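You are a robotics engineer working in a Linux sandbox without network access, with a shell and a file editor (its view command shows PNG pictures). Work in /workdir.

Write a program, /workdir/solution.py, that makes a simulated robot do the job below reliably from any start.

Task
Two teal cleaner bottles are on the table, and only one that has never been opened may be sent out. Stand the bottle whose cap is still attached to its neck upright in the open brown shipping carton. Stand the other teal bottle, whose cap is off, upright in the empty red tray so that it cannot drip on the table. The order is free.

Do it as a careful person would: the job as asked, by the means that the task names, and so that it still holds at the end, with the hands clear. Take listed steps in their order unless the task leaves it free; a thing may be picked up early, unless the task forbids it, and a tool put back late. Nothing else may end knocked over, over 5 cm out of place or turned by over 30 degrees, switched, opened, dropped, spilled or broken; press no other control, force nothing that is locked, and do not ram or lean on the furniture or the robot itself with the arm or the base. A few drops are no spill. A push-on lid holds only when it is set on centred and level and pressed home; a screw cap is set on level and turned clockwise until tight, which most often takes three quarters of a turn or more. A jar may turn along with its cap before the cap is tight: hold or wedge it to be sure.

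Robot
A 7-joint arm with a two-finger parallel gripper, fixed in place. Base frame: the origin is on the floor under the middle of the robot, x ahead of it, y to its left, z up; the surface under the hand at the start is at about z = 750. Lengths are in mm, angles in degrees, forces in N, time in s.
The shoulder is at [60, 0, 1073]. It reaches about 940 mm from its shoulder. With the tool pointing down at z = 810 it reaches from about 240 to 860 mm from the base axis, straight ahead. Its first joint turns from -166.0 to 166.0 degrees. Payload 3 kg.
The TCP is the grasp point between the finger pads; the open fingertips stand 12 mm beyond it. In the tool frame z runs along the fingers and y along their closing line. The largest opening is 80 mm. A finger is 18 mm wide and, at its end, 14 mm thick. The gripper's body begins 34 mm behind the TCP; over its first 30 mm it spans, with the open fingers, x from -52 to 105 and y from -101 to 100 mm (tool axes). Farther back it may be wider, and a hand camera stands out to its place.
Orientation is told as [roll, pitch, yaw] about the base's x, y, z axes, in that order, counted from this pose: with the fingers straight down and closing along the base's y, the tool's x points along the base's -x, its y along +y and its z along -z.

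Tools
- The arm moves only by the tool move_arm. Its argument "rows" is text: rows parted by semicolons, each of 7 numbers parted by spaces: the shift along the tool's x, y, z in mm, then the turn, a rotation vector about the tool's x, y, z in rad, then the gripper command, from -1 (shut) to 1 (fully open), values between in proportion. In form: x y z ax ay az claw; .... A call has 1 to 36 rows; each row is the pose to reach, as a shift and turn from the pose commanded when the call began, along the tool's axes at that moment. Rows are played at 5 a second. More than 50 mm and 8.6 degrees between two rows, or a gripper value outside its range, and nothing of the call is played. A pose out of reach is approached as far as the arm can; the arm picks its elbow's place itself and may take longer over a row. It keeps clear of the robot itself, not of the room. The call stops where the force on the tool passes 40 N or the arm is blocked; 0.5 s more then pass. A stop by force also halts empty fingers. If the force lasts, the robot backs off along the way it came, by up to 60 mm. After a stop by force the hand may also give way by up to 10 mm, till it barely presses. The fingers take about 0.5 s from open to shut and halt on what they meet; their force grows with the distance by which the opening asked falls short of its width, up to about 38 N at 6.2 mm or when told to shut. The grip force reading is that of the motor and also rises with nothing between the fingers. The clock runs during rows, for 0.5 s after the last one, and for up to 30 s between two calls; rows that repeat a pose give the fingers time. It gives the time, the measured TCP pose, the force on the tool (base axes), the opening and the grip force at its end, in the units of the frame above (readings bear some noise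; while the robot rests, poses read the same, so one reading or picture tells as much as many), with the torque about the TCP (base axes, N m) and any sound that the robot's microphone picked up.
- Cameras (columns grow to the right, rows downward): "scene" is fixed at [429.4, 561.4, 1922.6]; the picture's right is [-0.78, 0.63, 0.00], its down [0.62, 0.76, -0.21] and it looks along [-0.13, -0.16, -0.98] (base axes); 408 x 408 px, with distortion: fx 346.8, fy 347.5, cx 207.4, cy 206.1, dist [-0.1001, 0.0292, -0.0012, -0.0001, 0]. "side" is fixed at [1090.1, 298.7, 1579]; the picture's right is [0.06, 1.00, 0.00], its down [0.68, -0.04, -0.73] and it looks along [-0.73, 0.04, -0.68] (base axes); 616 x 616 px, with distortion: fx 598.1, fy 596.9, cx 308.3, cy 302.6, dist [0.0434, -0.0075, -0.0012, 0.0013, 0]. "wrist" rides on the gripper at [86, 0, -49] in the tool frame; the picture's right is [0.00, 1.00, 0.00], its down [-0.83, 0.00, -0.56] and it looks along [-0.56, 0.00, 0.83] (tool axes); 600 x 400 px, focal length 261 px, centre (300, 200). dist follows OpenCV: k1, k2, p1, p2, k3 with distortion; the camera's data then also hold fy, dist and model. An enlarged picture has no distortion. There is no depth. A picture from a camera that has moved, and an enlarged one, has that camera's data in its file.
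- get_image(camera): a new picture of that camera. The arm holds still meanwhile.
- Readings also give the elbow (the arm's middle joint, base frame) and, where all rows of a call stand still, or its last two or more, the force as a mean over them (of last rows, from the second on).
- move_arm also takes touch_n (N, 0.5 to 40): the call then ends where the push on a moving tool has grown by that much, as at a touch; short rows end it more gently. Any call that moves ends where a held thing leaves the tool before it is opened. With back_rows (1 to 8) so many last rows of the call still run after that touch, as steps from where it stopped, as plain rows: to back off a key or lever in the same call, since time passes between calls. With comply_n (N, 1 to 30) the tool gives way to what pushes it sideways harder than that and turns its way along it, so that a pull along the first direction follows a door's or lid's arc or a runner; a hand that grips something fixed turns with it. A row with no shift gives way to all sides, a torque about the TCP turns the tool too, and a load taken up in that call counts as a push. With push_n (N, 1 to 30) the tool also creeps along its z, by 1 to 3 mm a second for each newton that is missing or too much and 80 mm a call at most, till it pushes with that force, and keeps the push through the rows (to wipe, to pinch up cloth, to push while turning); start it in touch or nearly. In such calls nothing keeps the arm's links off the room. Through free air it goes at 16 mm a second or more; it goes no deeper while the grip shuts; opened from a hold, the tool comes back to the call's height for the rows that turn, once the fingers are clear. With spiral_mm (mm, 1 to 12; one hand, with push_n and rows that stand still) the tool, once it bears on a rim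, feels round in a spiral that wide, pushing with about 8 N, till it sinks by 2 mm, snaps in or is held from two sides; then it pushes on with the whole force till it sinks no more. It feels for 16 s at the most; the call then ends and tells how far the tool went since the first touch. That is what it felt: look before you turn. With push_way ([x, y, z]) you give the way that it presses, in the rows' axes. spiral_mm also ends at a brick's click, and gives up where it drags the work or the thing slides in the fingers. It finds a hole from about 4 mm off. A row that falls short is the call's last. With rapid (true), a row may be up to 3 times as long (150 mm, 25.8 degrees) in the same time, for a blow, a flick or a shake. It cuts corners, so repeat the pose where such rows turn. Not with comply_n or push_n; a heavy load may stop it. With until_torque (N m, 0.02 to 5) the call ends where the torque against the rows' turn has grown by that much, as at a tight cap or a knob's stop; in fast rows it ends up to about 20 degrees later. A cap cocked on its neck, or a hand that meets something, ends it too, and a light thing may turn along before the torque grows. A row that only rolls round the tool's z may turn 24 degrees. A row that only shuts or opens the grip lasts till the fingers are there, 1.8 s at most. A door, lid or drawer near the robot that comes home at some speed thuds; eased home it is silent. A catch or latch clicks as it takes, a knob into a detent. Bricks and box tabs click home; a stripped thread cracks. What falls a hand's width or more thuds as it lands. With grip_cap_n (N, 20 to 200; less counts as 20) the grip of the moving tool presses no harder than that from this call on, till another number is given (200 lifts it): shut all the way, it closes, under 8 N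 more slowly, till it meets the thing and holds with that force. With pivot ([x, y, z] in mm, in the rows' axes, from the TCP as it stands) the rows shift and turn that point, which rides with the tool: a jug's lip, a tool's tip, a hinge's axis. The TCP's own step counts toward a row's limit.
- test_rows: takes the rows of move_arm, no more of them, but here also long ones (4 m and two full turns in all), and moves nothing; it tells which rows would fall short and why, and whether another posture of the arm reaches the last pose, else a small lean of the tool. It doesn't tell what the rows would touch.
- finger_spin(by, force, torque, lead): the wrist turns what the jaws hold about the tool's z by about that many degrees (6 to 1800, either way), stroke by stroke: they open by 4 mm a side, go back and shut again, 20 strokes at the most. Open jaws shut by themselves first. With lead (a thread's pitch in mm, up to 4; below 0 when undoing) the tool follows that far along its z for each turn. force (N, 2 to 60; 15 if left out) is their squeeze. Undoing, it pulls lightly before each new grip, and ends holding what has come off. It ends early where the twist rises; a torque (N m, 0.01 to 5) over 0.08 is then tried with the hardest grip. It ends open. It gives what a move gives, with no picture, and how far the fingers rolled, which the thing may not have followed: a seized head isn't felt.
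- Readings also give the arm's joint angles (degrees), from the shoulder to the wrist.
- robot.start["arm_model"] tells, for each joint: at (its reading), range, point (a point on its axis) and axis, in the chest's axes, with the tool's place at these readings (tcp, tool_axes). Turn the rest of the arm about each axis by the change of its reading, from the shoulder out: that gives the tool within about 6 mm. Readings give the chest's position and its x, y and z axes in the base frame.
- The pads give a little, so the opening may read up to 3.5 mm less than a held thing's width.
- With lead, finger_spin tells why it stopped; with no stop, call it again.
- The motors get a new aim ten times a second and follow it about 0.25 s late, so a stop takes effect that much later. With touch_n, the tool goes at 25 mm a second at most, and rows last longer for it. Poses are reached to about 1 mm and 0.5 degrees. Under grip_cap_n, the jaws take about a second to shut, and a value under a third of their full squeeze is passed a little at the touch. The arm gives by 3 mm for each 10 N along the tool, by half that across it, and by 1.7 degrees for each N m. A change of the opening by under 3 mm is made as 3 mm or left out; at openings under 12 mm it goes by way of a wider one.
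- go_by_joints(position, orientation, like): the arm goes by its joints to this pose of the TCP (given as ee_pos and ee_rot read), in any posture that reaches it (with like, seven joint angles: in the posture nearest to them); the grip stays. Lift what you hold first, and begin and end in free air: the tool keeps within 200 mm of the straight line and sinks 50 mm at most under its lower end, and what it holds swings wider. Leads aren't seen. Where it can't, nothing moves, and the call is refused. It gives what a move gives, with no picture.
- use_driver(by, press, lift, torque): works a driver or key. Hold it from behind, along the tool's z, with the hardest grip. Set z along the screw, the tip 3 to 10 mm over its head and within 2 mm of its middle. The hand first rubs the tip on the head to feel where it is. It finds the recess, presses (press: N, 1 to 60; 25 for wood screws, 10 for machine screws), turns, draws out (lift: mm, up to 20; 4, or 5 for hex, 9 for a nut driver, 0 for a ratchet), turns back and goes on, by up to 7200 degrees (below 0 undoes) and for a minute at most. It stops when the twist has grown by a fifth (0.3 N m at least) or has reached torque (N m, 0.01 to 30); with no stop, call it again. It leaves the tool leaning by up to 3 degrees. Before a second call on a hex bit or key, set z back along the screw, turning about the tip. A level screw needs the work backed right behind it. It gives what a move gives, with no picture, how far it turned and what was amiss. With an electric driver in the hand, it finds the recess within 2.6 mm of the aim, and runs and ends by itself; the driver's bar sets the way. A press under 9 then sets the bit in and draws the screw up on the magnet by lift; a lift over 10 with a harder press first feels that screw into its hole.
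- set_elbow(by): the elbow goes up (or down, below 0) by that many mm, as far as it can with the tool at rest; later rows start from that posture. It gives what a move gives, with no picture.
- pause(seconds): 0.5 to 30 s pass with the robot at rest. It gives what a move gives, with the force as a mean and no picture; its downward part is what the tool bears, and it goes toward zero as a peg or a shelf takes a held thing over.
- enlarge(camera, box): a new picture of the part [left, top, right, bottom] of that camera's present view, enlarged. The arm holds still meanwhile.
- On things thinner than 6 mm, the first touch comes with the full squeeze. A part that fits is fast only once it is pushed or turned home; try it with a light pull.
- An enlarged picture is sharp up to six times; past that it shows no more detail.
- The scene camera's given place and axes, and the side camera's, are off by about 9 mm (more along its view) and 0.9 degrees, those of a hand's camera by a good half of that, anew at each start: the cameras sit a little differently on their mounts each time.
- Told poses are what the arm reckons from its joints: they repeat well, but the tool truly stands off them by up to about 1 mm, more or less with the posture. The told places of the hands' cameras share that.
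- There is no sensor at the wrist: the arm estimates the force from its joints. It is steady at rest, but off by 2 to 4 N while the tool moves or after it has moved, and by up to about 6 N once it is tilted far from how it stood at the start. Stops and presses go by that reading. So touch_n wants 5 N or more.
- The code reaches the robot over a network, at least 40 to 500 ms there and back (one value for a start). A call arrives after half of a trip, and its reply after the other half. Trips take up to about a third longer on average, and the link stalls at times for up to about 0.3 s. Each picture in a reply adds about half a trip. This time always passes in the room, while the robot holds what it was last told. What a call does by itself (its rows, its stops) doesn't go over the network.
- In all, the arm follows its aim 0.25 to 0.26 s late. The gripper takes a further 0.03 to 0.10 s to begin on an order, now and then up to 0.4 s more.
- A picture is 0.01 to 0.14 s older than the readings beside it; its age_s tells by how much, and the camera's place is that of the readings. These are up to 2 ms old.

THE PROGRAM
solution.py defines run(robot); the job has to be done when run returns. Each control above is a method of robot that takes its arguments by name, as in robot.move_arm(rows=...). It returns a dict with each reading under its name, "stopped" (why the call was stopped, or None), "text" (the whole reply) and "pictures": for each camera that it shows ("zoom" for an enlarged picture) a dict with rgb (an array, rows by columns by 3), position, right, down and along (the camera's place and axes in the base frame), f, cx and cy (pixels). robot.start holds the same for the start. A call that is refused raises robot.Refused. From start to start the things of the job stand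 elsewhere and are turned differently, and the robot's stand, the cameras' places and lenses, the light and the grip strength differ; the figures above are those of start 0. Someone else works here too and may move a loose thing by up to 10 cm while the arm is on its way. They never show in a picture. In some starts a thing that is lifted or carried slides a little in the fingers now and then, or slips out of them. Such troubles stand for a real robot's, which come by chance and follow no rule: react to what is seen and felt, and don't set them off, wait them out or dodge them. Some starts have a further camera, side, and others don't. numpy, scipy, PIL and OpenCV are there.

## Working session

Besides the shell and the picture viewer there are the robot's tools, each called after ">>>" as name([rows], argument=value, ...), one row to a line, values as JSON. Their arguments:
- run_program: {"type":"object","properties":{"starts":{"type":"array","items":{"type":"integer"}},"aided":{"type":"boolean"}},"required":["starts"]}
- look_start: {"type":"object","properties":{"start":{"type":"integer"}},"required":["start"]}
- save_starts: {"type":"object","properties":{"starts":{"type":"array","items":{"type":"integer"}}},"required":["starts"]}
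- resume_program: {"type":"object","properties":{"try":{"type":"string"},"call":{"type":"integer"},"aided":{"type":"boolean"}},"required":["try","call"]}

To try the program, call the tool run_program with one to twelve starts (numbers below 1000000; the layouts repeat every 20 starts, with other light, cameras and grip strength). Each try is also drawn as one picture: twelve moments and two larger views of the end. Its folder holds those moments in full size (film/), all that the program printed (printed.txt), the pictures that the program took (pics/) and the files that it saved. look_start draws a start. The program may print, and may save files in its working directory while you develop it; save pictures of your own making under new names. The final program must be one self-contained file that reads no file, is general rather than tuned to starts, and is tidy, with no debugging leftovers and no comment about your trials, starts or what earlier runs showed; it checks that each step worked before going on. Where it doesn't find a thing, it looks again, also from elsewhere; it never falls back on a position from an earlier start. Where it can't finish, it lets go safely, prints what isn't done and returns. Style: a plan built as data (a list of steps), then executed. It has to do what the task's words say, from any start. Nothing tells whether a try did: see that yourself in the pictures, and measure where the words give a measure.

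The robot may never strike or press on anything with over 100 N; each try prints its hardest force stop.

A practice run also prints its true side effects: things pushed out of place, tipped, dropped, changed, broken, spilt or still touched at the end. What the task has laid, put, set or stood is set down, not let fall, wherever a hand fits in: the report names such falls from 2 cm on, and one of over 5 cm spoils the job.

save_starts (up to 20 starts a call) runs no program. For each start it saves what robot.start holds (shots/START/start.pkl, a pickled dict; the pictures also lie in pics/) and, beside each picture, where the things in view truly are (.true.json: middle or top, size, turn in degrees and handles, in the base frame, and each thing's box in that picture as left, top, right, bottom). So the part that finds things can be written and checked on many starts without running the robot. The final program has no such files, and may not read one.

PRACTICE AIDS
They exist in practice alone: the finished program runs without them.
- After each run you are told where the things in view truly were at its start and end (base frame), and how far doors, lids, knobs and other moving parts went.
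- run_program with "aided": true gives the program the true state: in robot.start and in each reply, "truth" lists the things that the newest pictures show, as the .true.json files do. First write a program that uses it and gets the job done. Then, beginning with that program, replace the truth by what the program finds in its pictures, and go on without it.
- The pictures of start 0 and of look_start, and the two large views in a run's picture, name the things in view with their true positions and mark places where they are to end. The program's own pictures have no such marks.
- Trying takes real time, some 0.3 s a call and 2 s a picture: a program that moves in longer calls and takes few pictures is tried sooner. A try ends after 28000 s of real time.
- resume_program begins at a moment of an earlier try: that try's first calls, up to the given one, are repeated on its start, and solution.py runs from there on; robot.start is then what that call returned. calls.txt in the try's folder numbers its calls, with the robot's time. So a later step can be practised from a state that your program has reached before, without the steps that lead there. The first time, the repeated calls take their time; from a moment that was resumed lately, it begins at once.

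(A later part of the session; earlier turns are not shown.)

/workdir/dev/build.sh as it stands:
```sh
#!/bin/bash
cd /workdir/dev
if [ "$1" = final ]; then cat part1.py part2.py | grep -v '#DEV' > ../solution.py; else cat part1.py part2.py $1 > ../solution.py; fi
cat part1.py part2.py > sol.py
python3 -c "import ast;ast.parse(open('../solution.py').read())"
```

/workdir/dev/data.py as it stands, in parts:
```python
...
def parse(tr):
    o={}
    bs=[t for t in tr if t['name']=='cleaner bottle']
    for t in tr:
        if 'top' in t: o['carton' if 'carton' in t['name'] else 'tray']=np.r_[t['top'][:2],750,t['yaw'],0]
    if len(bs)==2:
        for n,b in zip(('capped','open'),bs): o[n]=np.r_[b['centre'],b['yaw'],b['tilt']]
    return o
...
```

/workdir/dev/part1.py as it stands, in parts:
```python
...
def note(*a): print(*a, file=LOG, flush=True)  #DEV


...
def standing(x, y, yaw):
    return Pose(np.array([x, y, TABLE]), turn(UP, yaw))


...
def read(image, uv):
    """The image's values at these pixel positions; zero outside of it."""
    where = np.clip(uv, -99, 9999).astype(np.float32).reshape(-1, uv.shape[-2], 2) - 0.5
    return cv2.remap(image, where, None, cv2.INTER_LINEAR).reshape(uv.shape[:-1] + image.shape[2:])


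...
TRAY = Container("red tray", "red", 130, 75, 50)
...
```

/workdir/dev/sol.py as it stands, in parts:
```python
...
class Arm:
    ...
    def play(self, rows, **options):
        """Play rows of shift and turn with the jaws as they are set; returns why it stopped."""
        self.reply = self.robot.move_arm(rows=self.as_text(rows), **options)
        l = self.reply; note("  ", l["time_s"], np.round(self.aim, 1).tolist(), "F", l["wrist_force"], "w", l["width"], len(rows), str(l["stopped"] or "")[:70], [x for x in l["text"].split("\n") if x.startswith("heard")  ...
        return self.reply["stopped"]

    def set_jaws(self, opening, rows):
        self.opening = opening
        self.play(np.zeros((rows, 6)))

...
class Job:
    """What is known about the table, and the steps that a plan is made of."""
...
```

```bash
cd /workdir/dev; ./build.sh; tail -3 ../solution.py; grep -n "^[0-9]" ../runs/096_start97/calls.txt | cut -c1-110 | sed -n 20,75p
```

```text
        print(f"Not done: the {thing.name} does not stand in {place}.")
    if not undone:
        print("Both bottles stand where they belong.")
20:20 38.2 s move_arm
21:21 41.8 s move_arm
22:22 43.3 s move_arm
23:23 44.5 s move_arm
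24:24 44.5 s get_image
25:25 46.4 s move_arm
26:26 47.6 s move_arm
27:27 49.1 s move_arm
28:28 49.2 s get_image
29:29 53.5 s move_arm
30:30 53.5 s get_image
31:31 55.8 s move_arm
32:32 55.8 s get_image
33:33 57.6 s move_arm
34:34 57.7 s get_image
35:35 59.5 s move_arm
36:36 61.3 s move_arm
37:37 64.1 s move_arm
38:38 64.1 s get_image
39:39 65.4 s move_arm
40:40 67.4 s move_arm
41:41 69.1 s move_arm
42:42 70.5 s move_arm
43:43 72.5 s move_arm
44:44 72.5 s get_image
45:45 74.5 s move_arm
46:46 74.6 s get_image
47:47 77.2 s move_arm
48:48 77.2 s get_image
49:49 79.2 s move_arm
50:50 79.3 s get_image
51:51 81.3 s move_arm
52:52 81.4 s get_image
53:53 85.1 s test_rows
54:54 86.8 s test_rows
55:55 87.2 s test_rows
56:56 91.3 s move_arm
57:57 92.8 s move_arm
58:58 95.6 s move_arm
59:59 98.5 s move_arm
60:60 106.2 s move_arm
61:61 107.0 s move_arm
62:62 108.4 s move_arm
63:63 109.9 s move_arm
64:64 111.5 s move_arm
65:65 112.6 s move_arm
66:66 118.0 s move_arm
67:67 118.0 s get_image
68:68 120.1 s move_arm
69:69 120.1 s get_image
70:70 122.3 s move_arm
71:71 122.3 s get_image
72:72 124.4 s move_arm
73:73 124.4 s get_image
74:74 126.4 s move_arm
75:75 126.5 s get_image
```

>>> run_program(starts=[97,111])

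```text
start 97: the program ran to its end; ended at 105 s after 65 calls; force stops 0; side effects: none; picture: runs/104_start97/film.png
truly, at the start (base frame, mm): cleaner bottle middle [479.0, 398.0, 874.0], turned 77.0 degrees; shipping carton top [637.0, 223.0, 752.0], turned 36.0 degrees; cleaner bottle middle [341.0, 594.0, 874.0], turned -147.0 degrees; outgoing post tray top [80.0, 834.0, 752.0], turned 157.0 degrees; lid middle [479.0, 398.0, 989.0], turned 77.0 degrees; shipping carton back flap middle [575.0, 309.0, 891.0], turned to 115.0 degrees (shut 0.0, open 130.0); shipping carton front flap middle [699.0, 136.0, 891.0], turned to 115.0 degrees (shut 0.0, open 130.0); shipping carton middle [637.0, 223.0, 800.0], turned 36.0 degrees
truly, at the end (base frame, mm): cleaner bottle middle [638.0, 222.0, 877.0], turned 55.0 degrees; shipping carton top [637.0, 223.0, 752.0], turned 36.0 degrees; cleaner bottle middle [83.0, 833.0, 878.0], turned -121.0 degrees; outgoing post tray top [80.0, 834.0, 752.0], turned 157.0 degrees; lid middle [638.0, 222.0, 992.0], turned 55.0 degrees; shipping carton back flap middle [575.0, 309.0, 891.0], turned to 115.0 degrees (shut 0.0, open 130.0); shipping carton front flap middle [699.0, 136.0, 891.0], turned to 115.0 degrees (shut 0.0, open 130.0); shipping carton middle [637.0, 223.0, 800.0], turned 36.0 degrees
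truly, parts that move: shipping carton back flap turns from 0 (shut) to 130 (open) degrees: 115 at the start, 115 to 115 on the way, 115 at the end; shipping carton front flap turns from 0 (shut) to 130 (open) degrees: 115 at the start, 115 to 115 on the way, 115 at the end; adding machine zero key slides from 0 (shut) to 3 (open) mm: -0 at the start, -0 to -0 on the way, -0 at the end; adding machine total key slides from 0 (shut) to 3 (open) mm: -0 at the start, -0 to -0 on the way, -0 at the end; heavy stapler lever turns from 0 (shut) to 32 (open) degrees: -0 at the start, -0 to -0 on the way, -0 at the end; label printer print key slides from 0 (shut) to 3 (open) mm: -0 at the start, -0 to -0 on the way, -0 at the end; postal scale tare key slides from 0 (shut) to 3 (open) mm: -0 at the start, -0 to -0 on the way, -0 at the end; postal scale power key slides from 0 (shut) to 3 (open) mm: -0 at the start, -0 to -0 on the way, -0 at the end
lift: the load slipped out of the fingers
Both bottles stand where they belong.

start 111: the program ran to its end; ended at 173 s after 96 calls; force stops 0; side effects: none; picture: runs/104_start111/film.png
truly, at the start (base frame, mm): cleaner bottle middle [274.0, 548.0, 874.0], turned -151.0 degrees; shipping carton top [640.0, 161.0, 752.0], turned -27.0 degrees; cleaner bottle middle [354.0, 479.0, 874.0], turned 64.0 degrees; outgoing post tray top [124.0, 670.0, 752.0], turned 46.0 degrees; shipping carton front flap middle [591.0, 66.0, 891.0], turned to 115.0 degrees (shut 0.0, open 130.0); shipping carton back flap middle [689.0, 255.0, 891.0], turned to 115.0 degrees (shut 0.0, open 130.0); shipping carton middle [640.0, 161.0, 800.0], turned -27.0 degrees
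truly, at the end (base frame, mm): cleaner bottle middle [642.0, 163.0, 877.0], turned 153.0 degrees; shipping carton top [640.0, 161.0, 752.0], turned -27.0 degrees; cleaner bottle middle [125.0, 674.0, 878.0], turned 85.0 degrees; lid middle [642.0, 163.0, 992.0], turned 153.0 degrees; shipping carton front flap middle [591.0, 66.0, 891.0], turned to 115.0 degrees (shut 0.0, open 130.0); shipping carton back flap middle [689.0, 255.0, 891.0], turned to 115.0 degrees (shut 0.0, open 130.0); shipping carton middle [640.0, 161.0, 800.0], turned -27.0 degrees
truly, parts that move: shipping carton front flap turns from 0 (shut) to 130 (open) degrees: 115 at the start, 115 to 115 on the way, 115 at the end; shipping carton back flap turns from 0 (shut) to 130 (open) degrees: 115 at the start, 115 to 115 on the way, 115 at the end; adding machine total key slides from 0 (shut) to 3 (open) mm: -0 at the start, -0 to -0 on the way, -0 at the end; adding machine zero key slides from 0 (shut) to 3 (open) mm: -0 at the start, -0 to -0 on the way, -0 at the end; postal scale tare key slides from 0 (shut) to 3 (open) mm: -0 at the start, -0 to -0 on the way, -0 at the end
lift: the capped bottle has slid in the fingers
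lift: the capped bottle has slid in the fingers
Both bottles stand where they belong.
```

```bash
cd /workdir/dev; cat > home.py <<'E'


_survey = Job.survey
def _old_place(self):
    self.arm.play(np.zeros((1, 6)), grip_cap_n=200)
    self.arm.set_jaws(80, 2)
    _survey(self)
    note("cap now", self.cap_place and self.cap_place.origin)
    self.cap_place = standing(*((354, 707) if self.known[TRAY].origin[1] > 760 else (318, 672)), 0)
_old_place.__name__ = "survey"
Job.survey = _old_place
E
./build.sh home.py; sed -n 14,22p ../runs/102_start111/calls.txt; cat ../runs/096_start97/printed.txt
```

```text
14 32.2 s move_arm
15 32.4 s get_image
16 34.5 s move_arm
17 37.2 s move_arm
18 39.8 s move_arm
19 41.7 s move_arm
20 43.6 s move_arm
21 45.1 s move_arm
22 49.0 s move_arm
carry: the bottle slipped out of the fingers
locate: the open bottle has fallen over
grasp_fallen: the neck of the fallen open bottle cannot be reached
locate: the open bottle has fallen over
lift: the bottle slipped out of the fingers
carry: the bottle slipped out of the fingers
lift: the open bottle has slid in the fingers
Both bottles stand where they belong.
```

>>> resume_program(try="096_start97", call=42)

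```text
start 97: the program ran to its end; ended at 286 s after 127 calls; force stops 0; side effects: none; picture: runs/105_start97/film.png
truly, at the start (base frame, mm): cleaner bottle middle [479.0, 398.0, 874.0], turned 77.0 degrees; shipping carton top [637.0, 223.0, 752.0], turned 36.0 degrees; cleaner bottle middle [341.0, 594.0, 874.0], turned -147.0 degrees; outgoing post tray top [80.0, 834.0, 752.0], turned 157.0 degrees; lid middle [479.0, 398.0, 989.0], turned 77.0 degrees; shipping carton back flap middle [575.0, 309.0, 891.0], turned to 115.0 degrees (shut 0.0, open 130.0); shipping carton front flap middle [699.0, 136.0, 891.0], turned to 115.0 degrees (shut 0.0, open 130.0); shipping carton middle [637.0, 223.0, 800.0], turned 36.0 degrees
truly, at the end (base frame, mm): cleaner bottle middle [643.0, 226.0, 877.0], turned 54.0 degrees; cleaner bottle middle [74.0, 839.0, 878.0], turned -141.0 degrees; outgoing post tray top [69.0, 839.0, 752.0], turned 157.0 degrees
truly, parts that move: shipping carton back flap turns from 0 (shut) to 130 (open) degrees: 115 at the start, 115 to 115.1 on the way, 115.1 at the end; shipping carton front flap turns from 0 (shut) to 130 (open) degrees: 115 at the start, 115 to 115.1 on the way, 115.1 at the end; adding machine zero key slides from 0 (shut) to 3 (open) mm: -0 at the start, -0 to -0 on the way, -0 at the end; adding machine total key slides from 0 (shut) to 3 (open) mm: -0 at the start, -0 to -0 on the way, -0 at the end; adding machine two key slides from 0 (shut) to 3 (open) mm: -0 at the start, -0 to -0 on the way, -0 at the end; postal scale tare key slides from 0 (shut) to 3 (open) mm: -0 at the start, -0 to -0 on the way, -0 at the end; label printer print key slides from 0 (shut) to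 3 (open) mm: -0 at the start, -0 to -0 on the way, -0 at the end; heavy stapler lever turns from 0 (shut) to 32 (open) degrees: -0 at the start, -0 to -0 on the way, -0 at the end
locate: the open bottle has fallen over
grasp_fallen: the neck of the fallen open bottle cannot be reached
locate: the open bottle has fallen over
check_cap: the loose cap has been pushed away
Both bottles stand where they belong.
```

```bash
cd /workdir/runs; grep "cap now" 105_start97/log.txt; sed -n '/== check_cap/,$p' 105_start97/log.txt | cut -c1-150 | head -40
```

```text
cap now [401.  737.5 750. ]
== check_cap ['loose cap']
   256.1 [306.4, 591.6, 1199.1, -15.4, 30.6] F [-0.3, -0.3, 0.3] w 79.9 14  
loose cap [350. 707.] 0.0
loose cap [402.5 738. ] 0.82
loose cap [402.5 738. ] 0.82
   257.1 [329.2, 580.9, 1199.8, -14.5, 35.0] F [0.0, 0.4, -1.1] w 79.9 2  
loose cap [402.5 738. ] 0.85
!! the loose cap has been pushed away
== grasp_cap ['loose cap']
low aim [402. 738. 772. -15.  15.] 3.2
   259.4 [395.0, 717.7, 1099.9, -15.2, 15.4] F [0.1, -0.4, -1.3] w 79.9 6  
   262.4 [391.1, 724.9, 835.1, -15.2, 15.1] F [0.3, 1.2, -0.8] w 79.9 12  
loose cap [397.5 736.5] 0.96
   263.9 [391.2, 725.0, 835.1, -15.2, 15.1] F [0.5, 1.2, -1.0] w 55.1 3  
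   268.0 [398.1, 736.0, 772.5, -14.6, 14.6] F [0.2, -0.4, -0.4] w 55.1 18  
   269.6 [398.1, 736.1, 772.5, -14.6, 14.6] F [0.2, -0.4, -0.5] w 38.3 4  
== return_cap ['loose cap']
   273.8 [353.5, 707.0, 786.0, -14.6, 14.7] F [0.0, 1.0, -1.9] w 38.3 18  
   275.9 [353.8, 707.3, 772.7, -14.6, 14.7] F [0.3, 0.4, -0.6] w 38.3 8 stopped in row 8: the force on the tool changed by as much as was aske 
   277.8 [353.8, 707.3, 772.7, -14.6, 14.7] F [0.6, 0.6, -1.0] w 54.5 6  
   279.6 [344.4, 695.1, 831.0, -14.9, 14.8] F [1.9, 0.9, -0.4] w 54.5 6  
   280.7 [344.4, 695.0, 830.7, -14.6, 14.8] F [1.8, 1.1, -1.1] w 79.9 2  
== check_cap ['loose cap']
   282.7 [344.7, 695.1, 1050.7, -14.6, 14.8] F [-0.1, 0.3, -1.0] w 79.9 7  
   283.8 [344.3, 695.2, 1129.1, -14.5, 14.8] F [1.1, -0.6, 1.1] w 79.9 3  
   285.4 [305.3, 590.8, 1200.2, -15.0, 30.7] F [0.3, 0.5, -0.6] w 79.9 5  
loose cap [358.8 708.8] 0.84
```

>>> resume_program(try="102_start111", call=21)

```text
start 111: the program ran to its end; ended at 336 s after 151 calls; force stops 0; side effects: none; picture: runs/106_start111/film.png
truly, at the start (base frame, mm): cleaner bottle middle [274.0, 548.0, 874.0], turned -151.0 degrees; shipping carton top [640.0, 161.0, 752.0], turned -27.0 degrees; cleaner bottle middle [354.0, 479.0, 874.0], turned 64.0 degrees; outgoing post tray top [124.0, 670.0, 752.0], turned 46.0 degrees; shipping carton front flap middle [591.0, 66.0, 891.0], turned to 115.0 degrees (shut 0.0, open 130.0); shipping carton back flap middle [689.0, 255.0, 891.0], turned to 115.0 degrees (shut 0.0, open 130.0); shipping carton middle [640.0, 161.0, 800.0], turned -27.0 degrees
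truly, at the end (base frame, mm): cleaner bottle middle [641.0, 185.0, 877.0], turned 152.0 degrees; shipping carton top [640.0, 161.0, 752.0], turned -27.0 degrees; cleaner bottle middle [109.0, 684.0, 878.0], turned 80.0 degrees; lid middle [319.0, 673.0, 762.0], turned -40.0 degrees
truly, parts that move: shipping carton front flap turns from 0 (shut) to 130 (open) degrees: 115 at the start, 115 to 115.1 on the way, 115.1 at the end; shipping carton back flap turns from 0 (shut) to 130 (open) degrees: 115 at the start, 115 to 115.1 on the way, 115.1 at the end; postal scale tare key slides from 0 (shut) to 3 (open) mm: -0 at the start, -0 to -0 on the way, -0 at the end; heavy stapler lever turns from 0 (shut) to 32 (open) degrees: -0 at the start, -0 to -0 on the way, -0 at the end; label printer print key slides from 0 (shut) to 3 (open) mm: -0 at the start, -0 to -0 on the way, -0 at the end; adding machine total key slides from 0 (shut) to 3 (open) mm: -0 at the start, -0 to -0 on the way, -0 at the end; adding machine zero key slides from 0 (shut) to 3 (open) mm: -0 at the start, -0 to -0 on the way, -0 at the end; pencil sharpener shavings tray slides from 0 (shut) to 85 (open) mm: 0 at the start, 0 to 0 on the way, 0 at the end
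locate: the capped bottle has fallen over
grasp_fallen: the neck of the fallen capped bottle cannot be reached
pull_clear: there is no room to draw the fallen capped bottle clear
confirm: the capped bottle has fallen over
grasp_fallen: the neck of the fallen capped bottle cannot be reached
locate: the capped bottle has fallen over
lift: the load slipped out of the fingers
check_cap: the loose cap has been pushed away
Both bottles stand where they belong.
```

```bash
cd /workdir/dev; grep "cap now" ../runs/106_start111/log.txt; sed -n '/== check_cap/,$p' ../runs/106_start111/log.txt | cut -c1-130 | head -30; cp part1.py part1_v107.py; cp part2.py part2_v107.py; ./build.sh final; cd ..; wc -l solution.py; grep -n "note(\|DEV\|open(\|LOG\|_survey" solution.py; awk 'length>120' solution.py; tail -4 solution.py; python3 - <<'E'
import ast,builtins
src=open('/workdir/solution.py').read(); t=ast.parse(src)
defs=[n.name for n in ast.walk(t) if isinstance(n,(ast.FunctionDef,ast.ClassDef))]+[x.id for n in t.body if isinstance(n,ast.Assign) for g in n.targets for x in ast.walk(g) if isinstance(x,ast.Name)]
used={n.id for n in ast.walk(t) if isinstance(n,ast.Name) and isinstance(n.ctx,ast.Load)}|{n.attr for n in ast.walk(t) if isinstance(n,ast.Attribute)}
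print('unused',[d for d in defs if d not in used and d not in('run','__init__')])
bound={n.id for n in ast.walk(t) if isinstance(n,ast.Name) and isinstance(n.ctx,ast.Store)}|{a.arg for a in ast.walk(t) if isinstance(a,ast.arg)}|set(defs)|{(a.asname or a.name) for n in ast.walk(t) if isinstance(n,(ast.Import,ast.ImportFrom)) for a in n.names}|{h.name for h in ast.walk(t) if isinstance(h,ast.ExceptHandler)}
print('undefined',{n.id for n in ast.walk(t) if isinstance(n,ast.Name)}-bound-set(dir(builtins)))
E
```

```text
cap now [381.5 724.  750. ]
== check_cap ['loose cap']
   299.6 [289.8, 597.5, 1199.7, -15.3, 25.9] F [-0.6, 2.4, -0.4] w 79.8 15  
loose cap [318. 672.] 0.0
loose cap [380.  724.5] 0.85
loose cap [380.  724.5] 0.85
   301.4 [319.0, 585.6, 1199.9, -14.8, 33.2] F [-1.2, 1.8, 0.8] w 79.8 3  
loose cap [379.5 725. ] 0.83
!! the loose cap has been pushed away
== grasp_cap ['loose cap']
low aim [380. 725. 772. -65.  10.] 3.5
   305.0 [360.7, 682.8, 1099.9, -65.0, 10.0] F [-1.2, 0.8, 0.8] w 79.8 11  
   308.1 [368.4, 724.2, 836.2, -65.0, 10.0] F [1.1, 0.6, -0.6] w 79.8 12  
loose cap [378.  722.5] 0.95
   310.0 [368.4, 724.2, 836.1, -65.0, 10.0] F [0.8, 0.6, -0.4] w 54.7 3  
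   314.3 [378.4, 722.7, 772.0, -64.8, 10.1] F [1.3, 0.8, 1.9] w 54.7 18  
   316.0 [378.4, 722.7, 772.2, -64.8, 10.1] F [1.0, 0.7, 1.6] w 39.1 4  
== return_cap ['loose cap']
   321.8 [317.4, 672.3, 785.9, -64.9, 9.9] F [0.3, 1.4, 1.1] w 38.9 25  
   324.1 [318.1, 672.9, 772.1, -64.9, 10.0] F [-0.2, 0.3, 0.7] w 38.9 8 stopped in row 8: the force on the tool changed by as much
   326.2 [318.0, 672.9, 772.1, -64.9, 10.0] F [-0.2, 0.7, -0.2] w 54.9 6  
   328.1 [307.4, 671.7, 830.8, -65.2, 10.0] F [-0.7, 1.4, 0.7] w 54.9 6  
   329.5 [307.5, 671.7, 831.0, -64.8, 10.0] F [-0.3, 1.1, 1.1] w 79.9 2  
== check_cap ['loose cap']
   331.7 [306.9, 671.4, 1049.9, -64.8, 10.1] F [-0.1, 1.7, -1.5] w 79.9 7  
   333.3 [307.6, 672.0, 1129.8, -64.8, 10.1] F [0.4, 0.2, 0.5] w 79.9 4  
   336.0 [289.1, 597.0, 1200.1, -15.2, 25.9] F [-1.2, 2.2, -1.4] w 79.9 10  
loose cap [320.6 675.9] 0.89
1302 solution.py
        place = f"the {DELIVERIES[thing].name}" if thing in DELIVERIES else "its place"
        print(f"Not done: the {thing.name} does not stand in {place}.")
    if not undone:
        print("Both bottles stand where they belong.")
unused []
undefined set()
```

>>> run_program(starts=[117,118,119,120,121,122,123,124,125,126,127,128])

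```text
start 117: the program ran to its end; ended at 94 s after 54 calls; force stops 0; side effects: none; picture: runs/107_start117/film.png
truly, at the start (base frame, mm): cleaner bottle middle [479.0, 398.0, 874.0], turned 77.0 degrees; shipping carton top [637.0, 223.0, 752.0], turned 36.0 degrees; cleaner bottle middle [341.0, 594.0, 874.0], turned -147.0 degrees; outgoing post tray top [80.0, 834.0, 752.0], turned 157.0 degrees
truly, at the end (base frame, mm): cleaner bottle middle [642.0, 225.0, 877.0], turned 55.0 degrees; shipping carton top [637.0, 223.0, 752.0], turned 36.0 degrees; cleaner bottle middle [81.0, 838.0, 878.0], turned -126.0 degrees; outgoing post tray top [80.0, 834.0, 752.0], turned 157.0 degrees; lid middle [642.0, 225.0, 992.0], turned 55.0 degrees; shipping carton back flap middle [575.0, 310.0, 891.0], turned to 115.0 degrees (shut 0.0, open 130.0); shipping carton front flap middle [699.0, 136.0, 891.0], turned to 115.0 degrees (shut 0.0, open 130.0); shipping carton middle [637.0, 223.0, 800.0], turned 36.0 degrees
truly, parts that move: shipping carton back flap turns from 0 (shut) to 130 (open) degrees: 115 at the start, 115 to 115 on the way, 115 at the end; shipping carton front flap turns from 0 (shut) to 130 (open) degrees: 115 at the start, 115 to 115 on the way, 115 at the end; adding machine zero key slides from 0 (shut) to 3 (open) mm: -0 at the start, -0 to -0 on the way, -0 at the end; adding machine total key slides from 0 (shut) to 3 (open) mm: -0 at the start, -0 to -0 on the way, -0 at the end; heavy stapler lever turns from 0 (shut) to 32 (open) degrees: -0 at the start, -0 to -0 on the way, -0 at the end; label printer print key slides from 0 (shut) to 3 (open) mm: -0 at the start, -0 to -0 on the way, -0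 at the end; postal scale tare key slides from 0 (shut) to 3 (open) mm: -0 at the start, -0 to -0 on the way, -0 at the end; postal scale power key slides from 0 (shut) to 3 (open) mm: -0 at the start, -0 to -0 on the way, -0 at the end
Both bottles stand where they belong.

start 118: the program ran to its end; ended at 129 s after 71 calls; force stops 0; side effects: none; picture: runs/107_start118/film.png
truly, at the start (base frame, mm): cleaner bottle middle [416.0, 323.0, 874.0], turned -113.0 degrees; shipping carton top [622.0, 175.0, 752.0], turned 135.0 degrees; cleaner bottle middle [305.0, 463.0, 874.0], turned 158.0 degrees; outgoing post tray top [144.0, 687.0, 752.0], turned -29.0 degrees; lid middle [416.0, 323.0, 989.0], turned -113.0 degrees; shipping carton back flap middle [546.0, 99.0, 891.0], turned to 115.0 degrees (shut 0.0, open 130.0); shipping carton front flap middle [697.0, 250.0, 891.0], turned to 115.0 degrees (shut 0.0, open 130.0); shipping carton middle [622.0, 175.0, 800.0], turned 135.0 degrees; report middle [665.0, 481.0, 760.0], turned -133.0 degrees
truly, at the end (base frame, mm): cleaner bottle middle [622.0, 173.0, 877.0], turned -138.0 degrees; shipping carton top [622.0, 175.0, 752.0], turned 135.0 degrees; cleaner bottle middle [147.0, 688.0, 878.0], turned 176.0 degrees; outgoing post tray top [144.0, 687.0, 752.0], turned -29.0 degrees; lid middle [622.0, 173.0, 992.0], turned -138.0 degrees; shipping carton back flap middle [546.0, 99.0, 891.0], turned to 115.0 degrees (shut 0.0, open 130.0); shipping carton front flap middle [697.0, 250.0, 891.0], turned to 115.0 degrees (shut 0.0, open 130.0); shipping carton middle [622.0, 175.0, 800.0], turned 135.0 degrees
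truly, parts that move: shipping carton back flap turns from 0 (shut) to 130 (open) degrees: 115 at the start, 115 to 115 on the way, 115 at the end; shipping carton front flap turns from 0 (shut) to 130 (open) degrees: 115 at the start, 115 to 115 on the way, 115 at the end; adding machine zero key slides from 0 (shut) to 3 (open) mm: -0 at the start, -0 to -0 on the way, -0 at the end; adding machine total key slides from 0 (shut) to 3 (open) mm: -0 at the start, -0 to -0 on the way, -0 at the end; adding machine one key slides from 0 (shut) to 3 (open) mm: -0 at the start, -0 to -0 on the way, -0 at the end; postal scale tare key slides from 0 (shut) to 3 (open) mm: -0 at the start, -0 to -0 on the way, -0 at the end
lift: the open bottle has slid in the fingers
Both bottles stand where they belong.

start 119: the program ran to its end; ended at 99 s after 57 calls; force stops 0; side effects: none; picture: runs/107_start119/film.png
truly, at the start (base frame, mm): cleaner bottle middle [374.0, 431.0, 874.0], turned 165.0 degrees; shipping carton top [614.0, 193.0, 752.0], turned -31.0 degrees; cleaner bottle middle [405.0, 542.0, 874.0], turned -51.0 degrees; outgoing post tray top [34.0, 766.0, 752.0], turned -118.0 degrees; lid middle [374.0, 431.0, 989.0], turned 165.0 degrees; lid middle [318.0, 672.0, 762.0], turned -135.0 degrees; outgoing post tray middle [34.0, 766.0, 775.0], turned 152.0 degrees; staple strip middle [417.0, 686.0, 755.0], turned -45.0 degrees; paper roll middle [474.0, 622.0, 778.0], turned -135.0 degrees; pencil middle [399.0, 788.0, 753.0], turned -45.0 degrees; pencil middle [382.0, 805.0, 753.0], turned -45.0 degrees; label cassette middle [283.0, 877.0, 774.0], turned -45.0 degrees; pencil middle [365.0, 822.0, 753.0], turned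 -45.0 degrees; pencil middle [349.0, 839.0, 753.0], turned -45.0 degrees
truly, at the end (base frame, mm): cleaner bottle middle [614.0, 195.0, 877.0], turned 131.0 degrees; shipping carton top [614.0, 193.0, 752.0], turned -31.0 degrees; cleaner bottle middle [32.0, 764.0, 878.0], turned -17.0 degrees; outgoing post tray top [34.0, 766.0, 752.0], turned -118.0 degrees; lid middle [614.0, 195.0, 992.0], turned 131.0 degrees; shipping carton front flap middle [560.0, 101.0, 891.0], turned to 115.0 degrees (shut 0.0, open 130.0); shipping carton back flap middle [669.0, 285.0, 891.0], turned to 115.0 degrees (shut 0.0, open 130.0); shipping carton middle [614.0, 193.0, 800.0], turned -31.0 degrees
truly, parts that move: shipping carton back flap turns from 0 (shut) to 130 (open) degrees: 115 at the start, 115 to 115 on the way, 115 at the end; shipping carton front flap turns from 0 (shut) to 130 (open) degrees: 115 at the start, 115 to 115 on the way, 115 at the end; adding machine zero key slides from 0 (shut) to 3 (open) mm: -0 at the start, -0 to -0 on the way, -0 at the end; adding machine total key slides from 0 (shut) to 3 (open) mm: -0 at the start, -0 to -0 on the way, -0 at the end; heavy stapler lever turns from 0 (shut) to 32 (open) degrees: -0 at the start, -0 to -0 on the way, -0 at the end; postal scale tare key slides from 0 (shut) to 3 (open) mm: -0 at the start, -0 to -0 on the way, -0 at the end; postal scale power key slides from 0 (shut) to 3 (open) mm: -0 at the start, -0 to -0 on the way, -0 at the end
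Both bottles stand where they belong.

start 120: the program ran to its end; ended at 108 s after 56 calls; force stops 0; side effects: none; picture: runs/107_start120/film.png
truly, at the start (base frame, mm): cleaner bottle middle [471.0, 427.0, 874.0], turned -37.0 degrees; shipping carton top [620.0, 190.0, 752.0], turned 162.0 degrees; cleaner bottle middle [355.0, 526.0, 874.0], turned 119.0 degrees; outgoing post tray top [89.0, 710.0, 752.0], turned 26.0 degrees; lid middle [471.0, 427.0, 989.0], turned -37.0 degrees; shipping carton front flap middle [654.0, 292.0, 891.0], turned to 115.0 degrees (shut 0.0, open 130.0); shipping carton back flap middle [586.0, 89.0, 891.0], turned to 115.0 degrees (shut 0.0, open 130.0); shipping carton middle [620.0, 190.0, 800.0], turned 162.0 degrees; report middle [629.0, 516.0, 760.0], turned -133.0 degrees; paper roll middle [474.0, 622.0, 778.0], turned -135.0 degrees; report middle [629.0, 516.0, 753.0], turned -135.0 degrees
truly, at the end (base frame, mm): cleaner bottle middle [622.0, 192.0, 877.0], turned -65.0 degrees; shipping carton top [620.0, 190.0, 752.0], turned 162.0 degrees; cleaner bottle middle [89.0, 709.0, 878.0], turned 146.0 degrees; outgoing post tray top [89.0, 710.0, 752.0], turned 26.0 degrees; lid middle [622.0, 192.0, 992.0], turned -65.0 degrees; shipping carton back flap middle [586.0, 89.0, 891.0], turned to 115.0 degrees (shut 0.0, open 130.0); shipping carton front flap middle [654.0, 292.0, 891.0], turned to 115.0 degrees (shut 0.0, open 130.0); shipping carton middle [620.0, 190.0, 800.0], turned 162.0 degrees
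truly, parts that move: shipping carton front flap turns from 0 (shut) to 130 (open) degrees: 115 at the start, 115 to 115 on the way, 115 at the end; shipping carton back flap turns from 0 (shut) to 130 (open) degrees: 115 at the start, 115 to 115 on the way, 115 at the end; heavy stapler lever turns from 0 (shut) to 32 (open) degrees: -0 at the start, -0 to -0 on the way, -0 at the end; adding machine zero key slides from 0 (shut) to 3 (open) mm: -0 at the start, -0 to -0 on the way, -0 at the end; adding machine total key slides from 0 (shut) to 3 (open) mm: -0 at the start, -0 to -0 on the way, -0 at the end; postal scale tare key slides from 0 (shut) to 3 (open) mm: -0 at the start, -0 to -0 on the way, -0 at the end
Both bottles stand where they belong.

start 121: the program ran to its end; ended at 116 s after 53 calls; force stops 0; side effects: none; picture: runs/107_start121/film.png
truly, at the start (base frame, mm): cleaner bottle middle [558.0, 426.0, 874.0], turned 37.0 degrees; shipping carton top [656.0, 228.0, 752.0], turned -73.0 degrees; cleaner bottle middle [434.0, 605.0, 874.0], turned -33.0 degrees; outgoing post tray top [113.0, 769.0, 752.0], turned -4.0 degrees; lid middle [558.0, 426.0, 989.0], turned 37.0 degrees; shipping carton front flap middle [554.0, 197.0, 891.0], turned to 115.0 degrees (shut 0.0, open 130.0); lid middle [353.0, 707.0, 762.0], turned -135.0 degrees
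truly, at the end (base frame, mm): cleaner bottle middle [657.0, 231.0, 877.0], turned 18.0 degrees; shipping carton top [656.0, 228.0, 752.0], turned -73.0 degrees; cleaner bottle middle [112.0, 772.0, 878.0], turned -5.0 degrees; outgoing post tray top [113.0, 769.0, 752.0], turned -4.0 degrees; lid middle [657.0, 231.0, 992.0], turned 18.0 degrees; shipping carton front flap middle [554.0, 197.0, 891.0], turned to 115.0 degrees (shut 0.0, open 130.0); shipping carton back flap middle [758.0, 259.0, 891.0], turned to 115.0 degrees (shut 0.0, open 130.0); shipping carton middle [656.0, 228.0, 800.0], turned -73.0 degrees
truly, parts that move: shipping carton front flap turns from 0 (shut) to 130 (open) degrees: 115 at the start, 115 to 115 on the way, 115 at the end; shipping carton back flap turns from 0 (shut) to 130 (open) degrees: 115 at the start, 115 to 115 on the way, 115 at the end; adding machine zero key slides from 0 (shut) to 3 (open) mm: -0 at the start, -0 to -0 on the way, -0 at the end; adding machine total key slides from 0 (shut) to 3 (open) mm: -0 at the start, -0 to -0 on the way, -0 at the end; heavy stapler lever turns from 0 (shut) to 32 (open) degrees: -0 at the start, -0 to -0 on the way, -0 at the end; label printer print key slides from 0 (shut) to 3 (open) mm: -0 at the start, -0 to -0 on the way, -0 at the end; postal scale tare key slides from 0 (shut) to 3 (open) mm: -0 at the start, -0 to -0 on the way, -0 at the end; postal scale power key slides from 0 (shut) to 3 (open) mm: -0 at the start, -0 to -0 on the way, -0 at the end
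Both bottles stand where they belong.

start 122: the program ran to its end; ended at 99 s after 54 calls; force stops 0; side effects: none; picture: runs/107_start122/film.png
truly, at the start (base frame, mm): cleaner bottle middle [491.0, 494.0, 874.0], turned 132.0 degrees; shipping carton top [627.0, 336.0, 752.0], turned 46.0 degrees; cleaner bottle middle [373.0, 607.0, 874.0], turned 20.0 degrees; outgoing post tray top [132.0, 812.0, 752.0], turned 175.0 degrees; lid middle [491.0, 494.0, 989.0], turned 132.0 degrees; shipping carton back flap middle [550.0, 410.0, 891.0], turned to 115.0 degrees (shut 0.0, open 130.0); shipping carton front flap middle [704.0, 262.0, 891.0], turned to 115.0 degrees (shut 0.0, open 130.0); shipping carton middle [627.0, 336.0, 800.0], turned 46.0 degrees
truly, at the end (base frame, mm): cleaner bottle middle [627.0, 337.0, 877.0], turned 114.0 degrees; shipping carton top [627.0, 336.0, 752.0], turned 46.0 degrees; cleaner bottle middle [129.0, 814.0, 878.0], turned 41.0 degrees; outgoing post tray top [132.0, 812.0, 752.0], turned 175.0 degrees; lid middle [627.0, 337.0, 992.0], turned 114.0 degrees; shipping carton back flap middle [550.0, 410.0, 891.0], turned to 115.0 degrees (shut 0.0, open 130.0); shipping carton front flap middle [704.0, 262.0, 891.0], turned to 115.0 degrees (shut 0.0, open 130.0); shipping carton middle [627.0, 336.0, 800.0], turned 46.0 degrees
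truly, parts that move: shipping carton back flap turns from 0 (shut) to 130 (open) degrees: 115 at the start, 115 to 115 on the way, 115 at the end; shipping carton front flap turns from 0 (shut) to 130 (open) degrees: 115 at the start, 115 to 115 on the way, 115 at the end; adding machine zero key slides from 0 (shut) to 3 (open) mm: -0 at the start, -0 to -0 on the way, -0 at the end; adding machine total key slides from 0 (shut) to 3 (open) mm: -0 at the start, -0 to -0 on the way, -0 at the end; adding machine one key slides from 0 (shut) to 3 (open) mm: -0 at the start, -0 to -0 on the way, -0 at the end; heavy stapler lever turns from 0 (shut) to 32 (open) degrees: -0 at the start, -0 to -0 on the way, -0 at the end; postal scale tare key slides from 0 (shut) to 3 (open) mm: -0 at the start, -0 to -0 on the way, -0 at the end
Both bottles stand where they belong.

start 123: the program ran to its end; ended at 101 s after 56 calls; force stops 0; side effects: none; picture: runs/107_start123/film.png
truly, at the start (base frame, mm): cleaner bottle middle [313.0, 414.0, 874.0], turned -33.0 degrees; shipping carton top [600.0, 188.0, 752.0], turned 34.0 degrees; cleaner bottle middle [343.0, 586.0, 874.0], turned -58.0 degrees; outgoing post tray top [80.0, 752.0, 752.0], turned -132.0 degrees; shipping carton back flap middle [541.0, 276.0, 891.0], turned to 115.0 degrees (shut 0.0, open 130.0); shipping carton front flap middle [660.0, 99.0, 891.0], turned to 115.0 degrees (shut 0.0, open 130.0); lid middle [313.0, 414.0, 989.0], turned -33.0 degrees; shipping carton middle [600.0, 187.0, 800.0], turned 34.0 degrees; ink pad middle [728.0, 361.0, 756.0], turned -45.0 degrees
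truly, at the end (base frame, mm): cleaner bottle middle [600.0, 189.0, 877.0], turned -73.0 degrees; cleaner bottle middle [77.0, 752.0, 878.0], turned -33.0 degrees; outgoing post tray top [80.0, 752.0, 752.0], turned -132.0 degrees; lid middle [600.0, 189.0, 992.0], turned -73.0 degrees; shipping carton back flap middle [541.0, 276.0, 891.0], turned to 115.0 degrees (shut 0.0, open 130.0); shipping carton front flap middle [660.0, 99.0, 891.0], turned to 115.0 degrees (shut 0.0, open 130.0); shipping carton middle [600.0, 187.0, 800.0], turned 34.0 degrees
truly, parts that move: shipping carton back flap turns from 0 (shut) to 130 (open) degrees: 115 at the start, 115 to 115 on the way, 115 at the end; shipping carton front flap turns from 0 (shut) to 130 (open) degrees: 115 at the start, 115 to 115 on the way, 115 at the end; adding machine total key slides from 0 (shut) to 3 (open) mm: -0 at the start, -0 to -0 on the way, -0 at the end; adding machine zero key slides from 0 (shut) to 3 (open) mm: -0 at the start, -0 to -0 on the way, -0 at the end; heavy stapler lever turns from 0 (shut) to 32 (open) degrees: -0 at the start, -0 to -0 on the way, -0 at the end; postal scale tare key slides from 0 (shut) to 3 (open) mm: -0 at the start, -0 to -0 on the way, -0 at the end
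Both bottles stand where they belong.

start 124: the program ran to its end; ended at 331 s after 190 calls; force stops 0; side effects: floor cleaner tipped; floor cleaner on the floor; floor cleaner/cap on the floor; floor cleaner was dropped, not set down; picture: runs/107_start124/film.png
truly, at the start (base frame, mm): cleaner bottle middle [479.0, 416.0, 874.0], turned -13.0 degrees; shipping carton top [684.0, 282.0, 752.0], turned -56.0 degrees; cleaner bottle middle [371.0, 650.0, 874.0], turned 155.0 degrees; outgoing post tray top [188.0, 769.0, 752.0], turned -39.0 degrees; lid middle [479.0, 416.0, 989.0], turned -13.0 degrees; shipping carton front flap middle [595.0, 222.0, 891.0], turned to 115.0 degrees (shut 0.0, open 130.0); shipping carton middle [684.0, 282.0, 800.0], turned -56.0 degrees; shipping carton back flap middle [772.0, 342.0, 891.0], turned to 115.0 degrees (shut 0.0, open 130.0); paper roll middle [509.0, 728.0, 778.0], turned -135.0 degrees; report middle [665.0, 622.0, 760.0], turned -133.0 degrees
truly, at the end (base frame, mm): cleaner bottle middle [270.0, -149.0, 31.0], turned 157.0 degrees; shipping carton top [684.0, 282.0, 752.0], turned -56.0 degrees; cleaner bottle middle [189.0, 769.0, 878.0], turned 171.0 degrees; outgoing post tray top [188.0, 769.0, 752.0], turned -39.0 degrees
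truly, parts that move: shipping carton front flap turns from 0 (shut) to 130 (open) degrees: 115 at the start, 115 to 115 on the way, 115 at the end; shipping carton back flap turns from 0 (shut) to 130 (open) degrees: 115 at the start, 115 to 115 on the way, 115 at the end; heavy stapler lever turns from 0 (shut) to 32 (open) degrees: -0 at the start, -0 to -0 on the way, -0 at the end; postal scale tare key slides from 0 (shut) to 3 (open) mm: -0 at the start, -0 to -0 on the way, -0 at the end
lift: the load slipped out of the fingers
locate: the capped bottle was not found
lift: the load slipped out of the fingers
confirm: the capped bottle was not found
locate: the capped bottle was not found
locate: the capped bottle was not found
Not done: the capped bottle does not stand in the brown carton.

start 125: the program ran to its end; ended at 116 s after 53 calls; force stops 0; side effects: none; picture: runs/107_start125/film.png
truly, at the start (base frame, mm): cleaner bottle middle [541.0, 20.0, 874.0], turned -78.0 degrees; shipping carton top [567.0, -218.0, 752.0], turned 58.0 degrees; cleaner bottle middle [508.0, 332.0, 874.0], turned -134.0 degrees; outgoing post tray top [521.0, 597.0, 752.0], turned -87.0 degrees; lid middle [541.0, 20.0, 989.0], turned -78.0 degrees; lid middle [700.0, 300.0, 762.0], turned 180.0 degrees; shipping carton back flap middle [476.0, -162.0, 891.0], turned to 115.0 degrees (shut 0.0, open 130.0); paper roll middle [775.0, 155.0, 778.0], turned 180.0 degrees; staple strip middle [780.0, 240.0, 755.0], turned -90.0 degrees
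truly, at the end (base frame, mm): cleaner bottle middle [570.0, -215.0, 877.0], turned -103.0 degrees; shipping carton top [567.0, -218.0, 752.0], turned 58.0 degrees; cleaner bottle middle [521.0, 600.0, 878.0], turned -118.0 degrees; outgoing post tray top [521.0, 597.0, 752.0], turned -87.0 degrees; lid middle [570.0, -215.0, 993.0], turned -103.0 degrees; shipping carton back flap middle [476.0, -162.0, 891.0], turned to 115.0 degrees (shut 0.0, open 130.0); shipping carton front flap middle [658.0, -275.0, 891.0], turned to 115.0 degrees (shut 0.0, open 130.0); shipping carton middle [567.0, -218.0, 800.0], turned 58.0 degrees
truly, parts that move: shipping carton back flap turns from 0 (shut) to 130 (open) degrees: 115 at the start, 115 to 115 on the way, 115 at the end; shipping carton front flap turns from 0 (shut) to 130 (open) degrees: 115 at the start, 115 to 115 on the way, 115 at the end; adding machine zero key slides from 0 (shut) to 3 (open) mm: -0 at the start, -0 to -0 on the way, -0 at the end; adding machine total key slides from 0 (shut) to 3 (open) mm: -0 at the start, -0 to -0 on the way, -0 at the end; adding machine one key slides from 0 (shut) to 3 (open) mm: -0 at the start, -0 to -0 on the way, -0 at the end; postal scale tare key slides from 0 (shut) to 3 (open) mm: -0 at the start, -0 to -0 on the way, -0 at the end
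Both bottles stand where they belong.

start 126: the program ran to its end; ended at 119 s after 73 calls; force stops 0; side effects: none; picture: runs/107_start126/film.png
truly, at the start (base frame, mm): cleaner bottle middle [371.0, 539.0, 874.0], turned -69.0 degrees; shipping carton top [610.0, 196.0, 752.0], turned 3.0 degrees; cleaner bottle middle [216.0, 629.0, 874.0], turned 29.0 degrees; outgoing post tray top [51.0, 764.0, 752.0], turned 60.0 degrees; lid middle [371.0, 539.0, 989.0], turned -69.0 degrees; shipping carton back flap middle [605.0, 303.0, 891.0], turned to 115.0 degrees (shut 0.0, open 130.0); paper roll middle [474.0, 622.0, 778.0], turned -135.0 degrees; lid middle [318.0, 672.0, 762.0], turned -135.0 degrees; staple strip middle [417.0, 686.0, 755.0], turned -45.0 degrees; report middle [629.0, 516.0, 760.0], turned -133.0 degrees; report middle [629.0, 516.0, 753.0], turned -135.0 degrees
truly, at the end (base frame, mm): cleaner bottle middle [611.0, 198.0, 877.0], turned -110.0 degrees; cleaner bottle middle [46.0, 767.0, 878.0], turned 44.0 degrees; outgoing post tray top [51.0, 764.0, 752.0], turned 60.0 degrees; lid middle [611.0, 198.0, 992.0], turned -110.0 degrees; shipping carton front flap middle [616.0, 89.0, 891.0], turned to 115.0 degrees (shut 0.0, open 130.0); shipping carton back flap middle [605.0, 303.0, 891.0], turned to 115.0 degrees (shut 0.0, open 130.0); shipping carton middle [610.0, 196.0, 800.0], turned 3.0 degrees
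truly, parts that move: shipping carton back flap turns from 0 (shut) to 130 (open) degrees: 115 at the start, 115 to 115 on the way, 115 at the end; shipping carton front flap turns from 0 (shut) to 130 (open) degrees: 115 at the start, 115 to 115 on the way, 115 at the end; heavy stapler lever turns from 0 (shut) to 32 (open) degrees: -0 at the start, -0 to -0 on the way, -0 at the end; adding machine zero key slides from 0 (shut) to 3 (open) mm: -0 at the start, -0 to -0 on the way, -0 at the end; adding machine total key slides from 0 (shut) to 3 (open) mm: -0 at the start, -0 to -0 on the way, -0 at the end; postal scale tare key slides from 0 (shut) to 3 (open) mm: -0 at the start, -0 to -0 on the way, -0 at the end
lift: the capped bottle has slid in the fingers
Both bottles stand where they belong.

start 127: the program ran to its end; ended at 178 s after 92 calls; force stops 0; side effects: none; picture: runs/107_start127/film.png
truly, at the start (base frame, mm): cleaner bottle middle [441.0, 431.0, 874.0], turned 142.0 degrees; shipping carton top [605.0, 305.0, 752.0], turned 41.0 degrees; cleaner bottle middle [515.0, 506.0, 874.0], turned -33.0 degrees; outgoing post tray top [156.0, 689.0, 752.0], turned -39.0 degrees; shipping carton front flap middle [676.0, 225.0, 891.0], turned to 115.0 degrees (shut 0.0, open 130.0); lid middle [441.0, 431.0, 989.0], turned 142.0 degrees; shipping carton back flap middle [535.0, 386.0, 891.0], turned to 115.0 degrees (shut 0.0, open 130.0)
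truly, at the end (base frame, mm): cleaner bottle middle [604.0, 306.0, 877.0], turned 123.0 degrees; cleaner bottle middle [156.0, 687.0, 878.0], turned -2.0 degrees; outgoing post tray top [156.0, 689.0, 752.0], turned -39.0 degrees; lid middle [604.0, 306.0, 992.0], turned 123.0 degrees; shipping carton back flap middle [535.0, 386.0, 891.0], turned to 115.0 degrees (shut 0.0, open 130.0); shipping carton front flap middle [676.0, 225.0, 891.0], turned to 115.0 degrees (shut 0.0, open 130.0); shipping carton middle [605.0, 305.0, 800.0], turned 41.0 degrees
truly, parts that move: shipping carton front flap turns from 0 (shut) to 130 (open) degrees: 115 at the start, 115 to 115 on the way, 115 at the end; shipping carton back flap turns from 0 (shut) to 130 (open) degrees: 115 at the start, 115 to 115 on the way, 115 at the end; adding machine zero key slides from 0 (shut) to 3 (open) mm: -0 at the start, -0 to -0 on the way, -0 at the end; adding machine total key slides from 0 (shut) to 3 (open) mm: -0 at the start, -0 to -0 on the way, -0 at the end; adding machine one key slides from 0 (shut) to 3 (open) mm: -0 at the start, -0 to -0 on the way, -0 at the end; heavy stapler lever turns from 0 (shut) to 32 (open) degrees: -0 at the start, -0 to -0 on the way, -0 at the end; postal scale tare key slides from 0 (shut) to 3 (open) mm: -0 at the start, -0 to -0 on the way, -0 at the end
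carry: the load slipped out of the fingers
lift: the open bottle has slid in the fingers
Both bottles stand where they belong.

start 128: the program ran to its end; ended at 96 s after 54 calls; force stops 0; side effects: none; picture: runs/107_start128/film.png
truly, at the start (base frame, mm): cleaner bottle middle [423.0, 443.0, 874.0], turned -38.0 degrees; shipping carton top [582.0, 299.0, 752.0], turned 124.0 degrees; cleaner bottle middle [338.0, 577.0, 874.0], turned 145.0 degrees; outgoing post tray top [112.0, 755.0, 752.0], turned -92.0 degrees; shipping carton back flap middle [493.0, 239.0, 891.0], turned to 115.0 degrees (shut 0.0, open 130.0); lid middle [423.0, 443.0, 989.0], turned -38.0 degrees; shipping carton middle [582.0, 299.0, 800.0], turned 124.0 degrees; shipping carton front flap middle [670.0, 359.0, 891.0], turned to 115.0 degrees (shut 0.0, open 130.0)
truly, at the end (base frame, mm): cleaner bottle middle [581.0, 301.0, 877.0], turned -59.0 degrees; shipping carton top [582.0, 299.0, 752.0], turned 124.0 degrees; cleaner bottle middle [112.0, 754.0, 878.0], turned 167.0 degrees; outgoing post tray top [112.0, 755.0, 752.0], turned -92.0 degrees; lid middle [581.0, 301.0, 992.0], turned -59.0 degrees; shipping carton back flap middle [493.0, 239.0, 891.0], turned to 115.0 degrees (shut 0.0, open 130.0); shipping carton front flap middle [670.0, 359.0, 891.0], turned to 115.0 degrees (shut 0.0, open 130.0); shipping carton middle [582.0, 299.0, 800.0], turned 124.0 degrees
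truly, parts that move: shipping carton back flap turns from 0 (shut) to 130 (open) degrees: 115 at the start, 115 to 115 on the way, 115 at the end; shipping carton front flap turns from 0 (shut) to 130 (open) degrees: 115 at the start, 115 to 115 on the way, 115 at the end; adding machine zero key slides from 0 (shut) to 3 (open) mm: -0 at the start, -0 to -0 on the way, -0 at the end; adding machine total key slides from 0 (shut) to 3 (open) mm: -0 at the start, -0 to -0 on the way, -0 at the end; postal scale tare key slides from 0 (shut) to 3 (open) mm: -0 at the start, -0 to -0 on the way, -0 at the end
Both bottles stand where they belong.
```

```bash
cd /workdir; cp solution.py dev/final_v107.py; sed -n 10,26p runs/107_start124/calls.txt; ls runs/107_start124/pics | grep png | head -14; python3 - <<'E'
from PIL import Image
import glob
fs=sorted(glob.glob('runs/107_start124/pics/*wrist.png'))[4:10]
out=Image.new('RGB',(1800,800))
for k,f in enumerate(fs): out.paste(Image.open(f).convert('RGB'),((k%3)*600,(k//3)*400)); print(f)
out.save('view/w124.png')
E
```

```text
10 24.5 s get_image
11 26.6 s move_arm
12 26.6 s get_image
13 28.5 s move_arm
14 28.6 s get_image
15 30.5 s move_arm
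16 32.2 s move_arm
17 34.4 s move_arm
18 36.4 s move_arm
19 38.1 s move_arm
20 39.5 s move_arm
21 41.6 s move_arm
22 41.7 s get_image
23 43.7 s move_arm
24 43.7 s get_image
25 46.1 s move_arm
26 46.2 s get_image
000_scene.png
000_side.png
000_wrist.png
005_wrist.png
007_wrist.png
010_wrist.png
013_wrist.png
015_wrist.png
017_wrist.png
028_wrist.png
030_wrist.png
032_wrist.png
035_wrist.png
037_wrist.png
runs/107_start124/pics/013_wrist.png
runs/107_start124/pics/015_wrist.png
runs/107_start124/pics/017_wrist.png
runs/107_start124/pics/028_wrist.png
runs/107_start124/pics/030_wrist.png
runs/107_start124/pics/032_wrist.png
```

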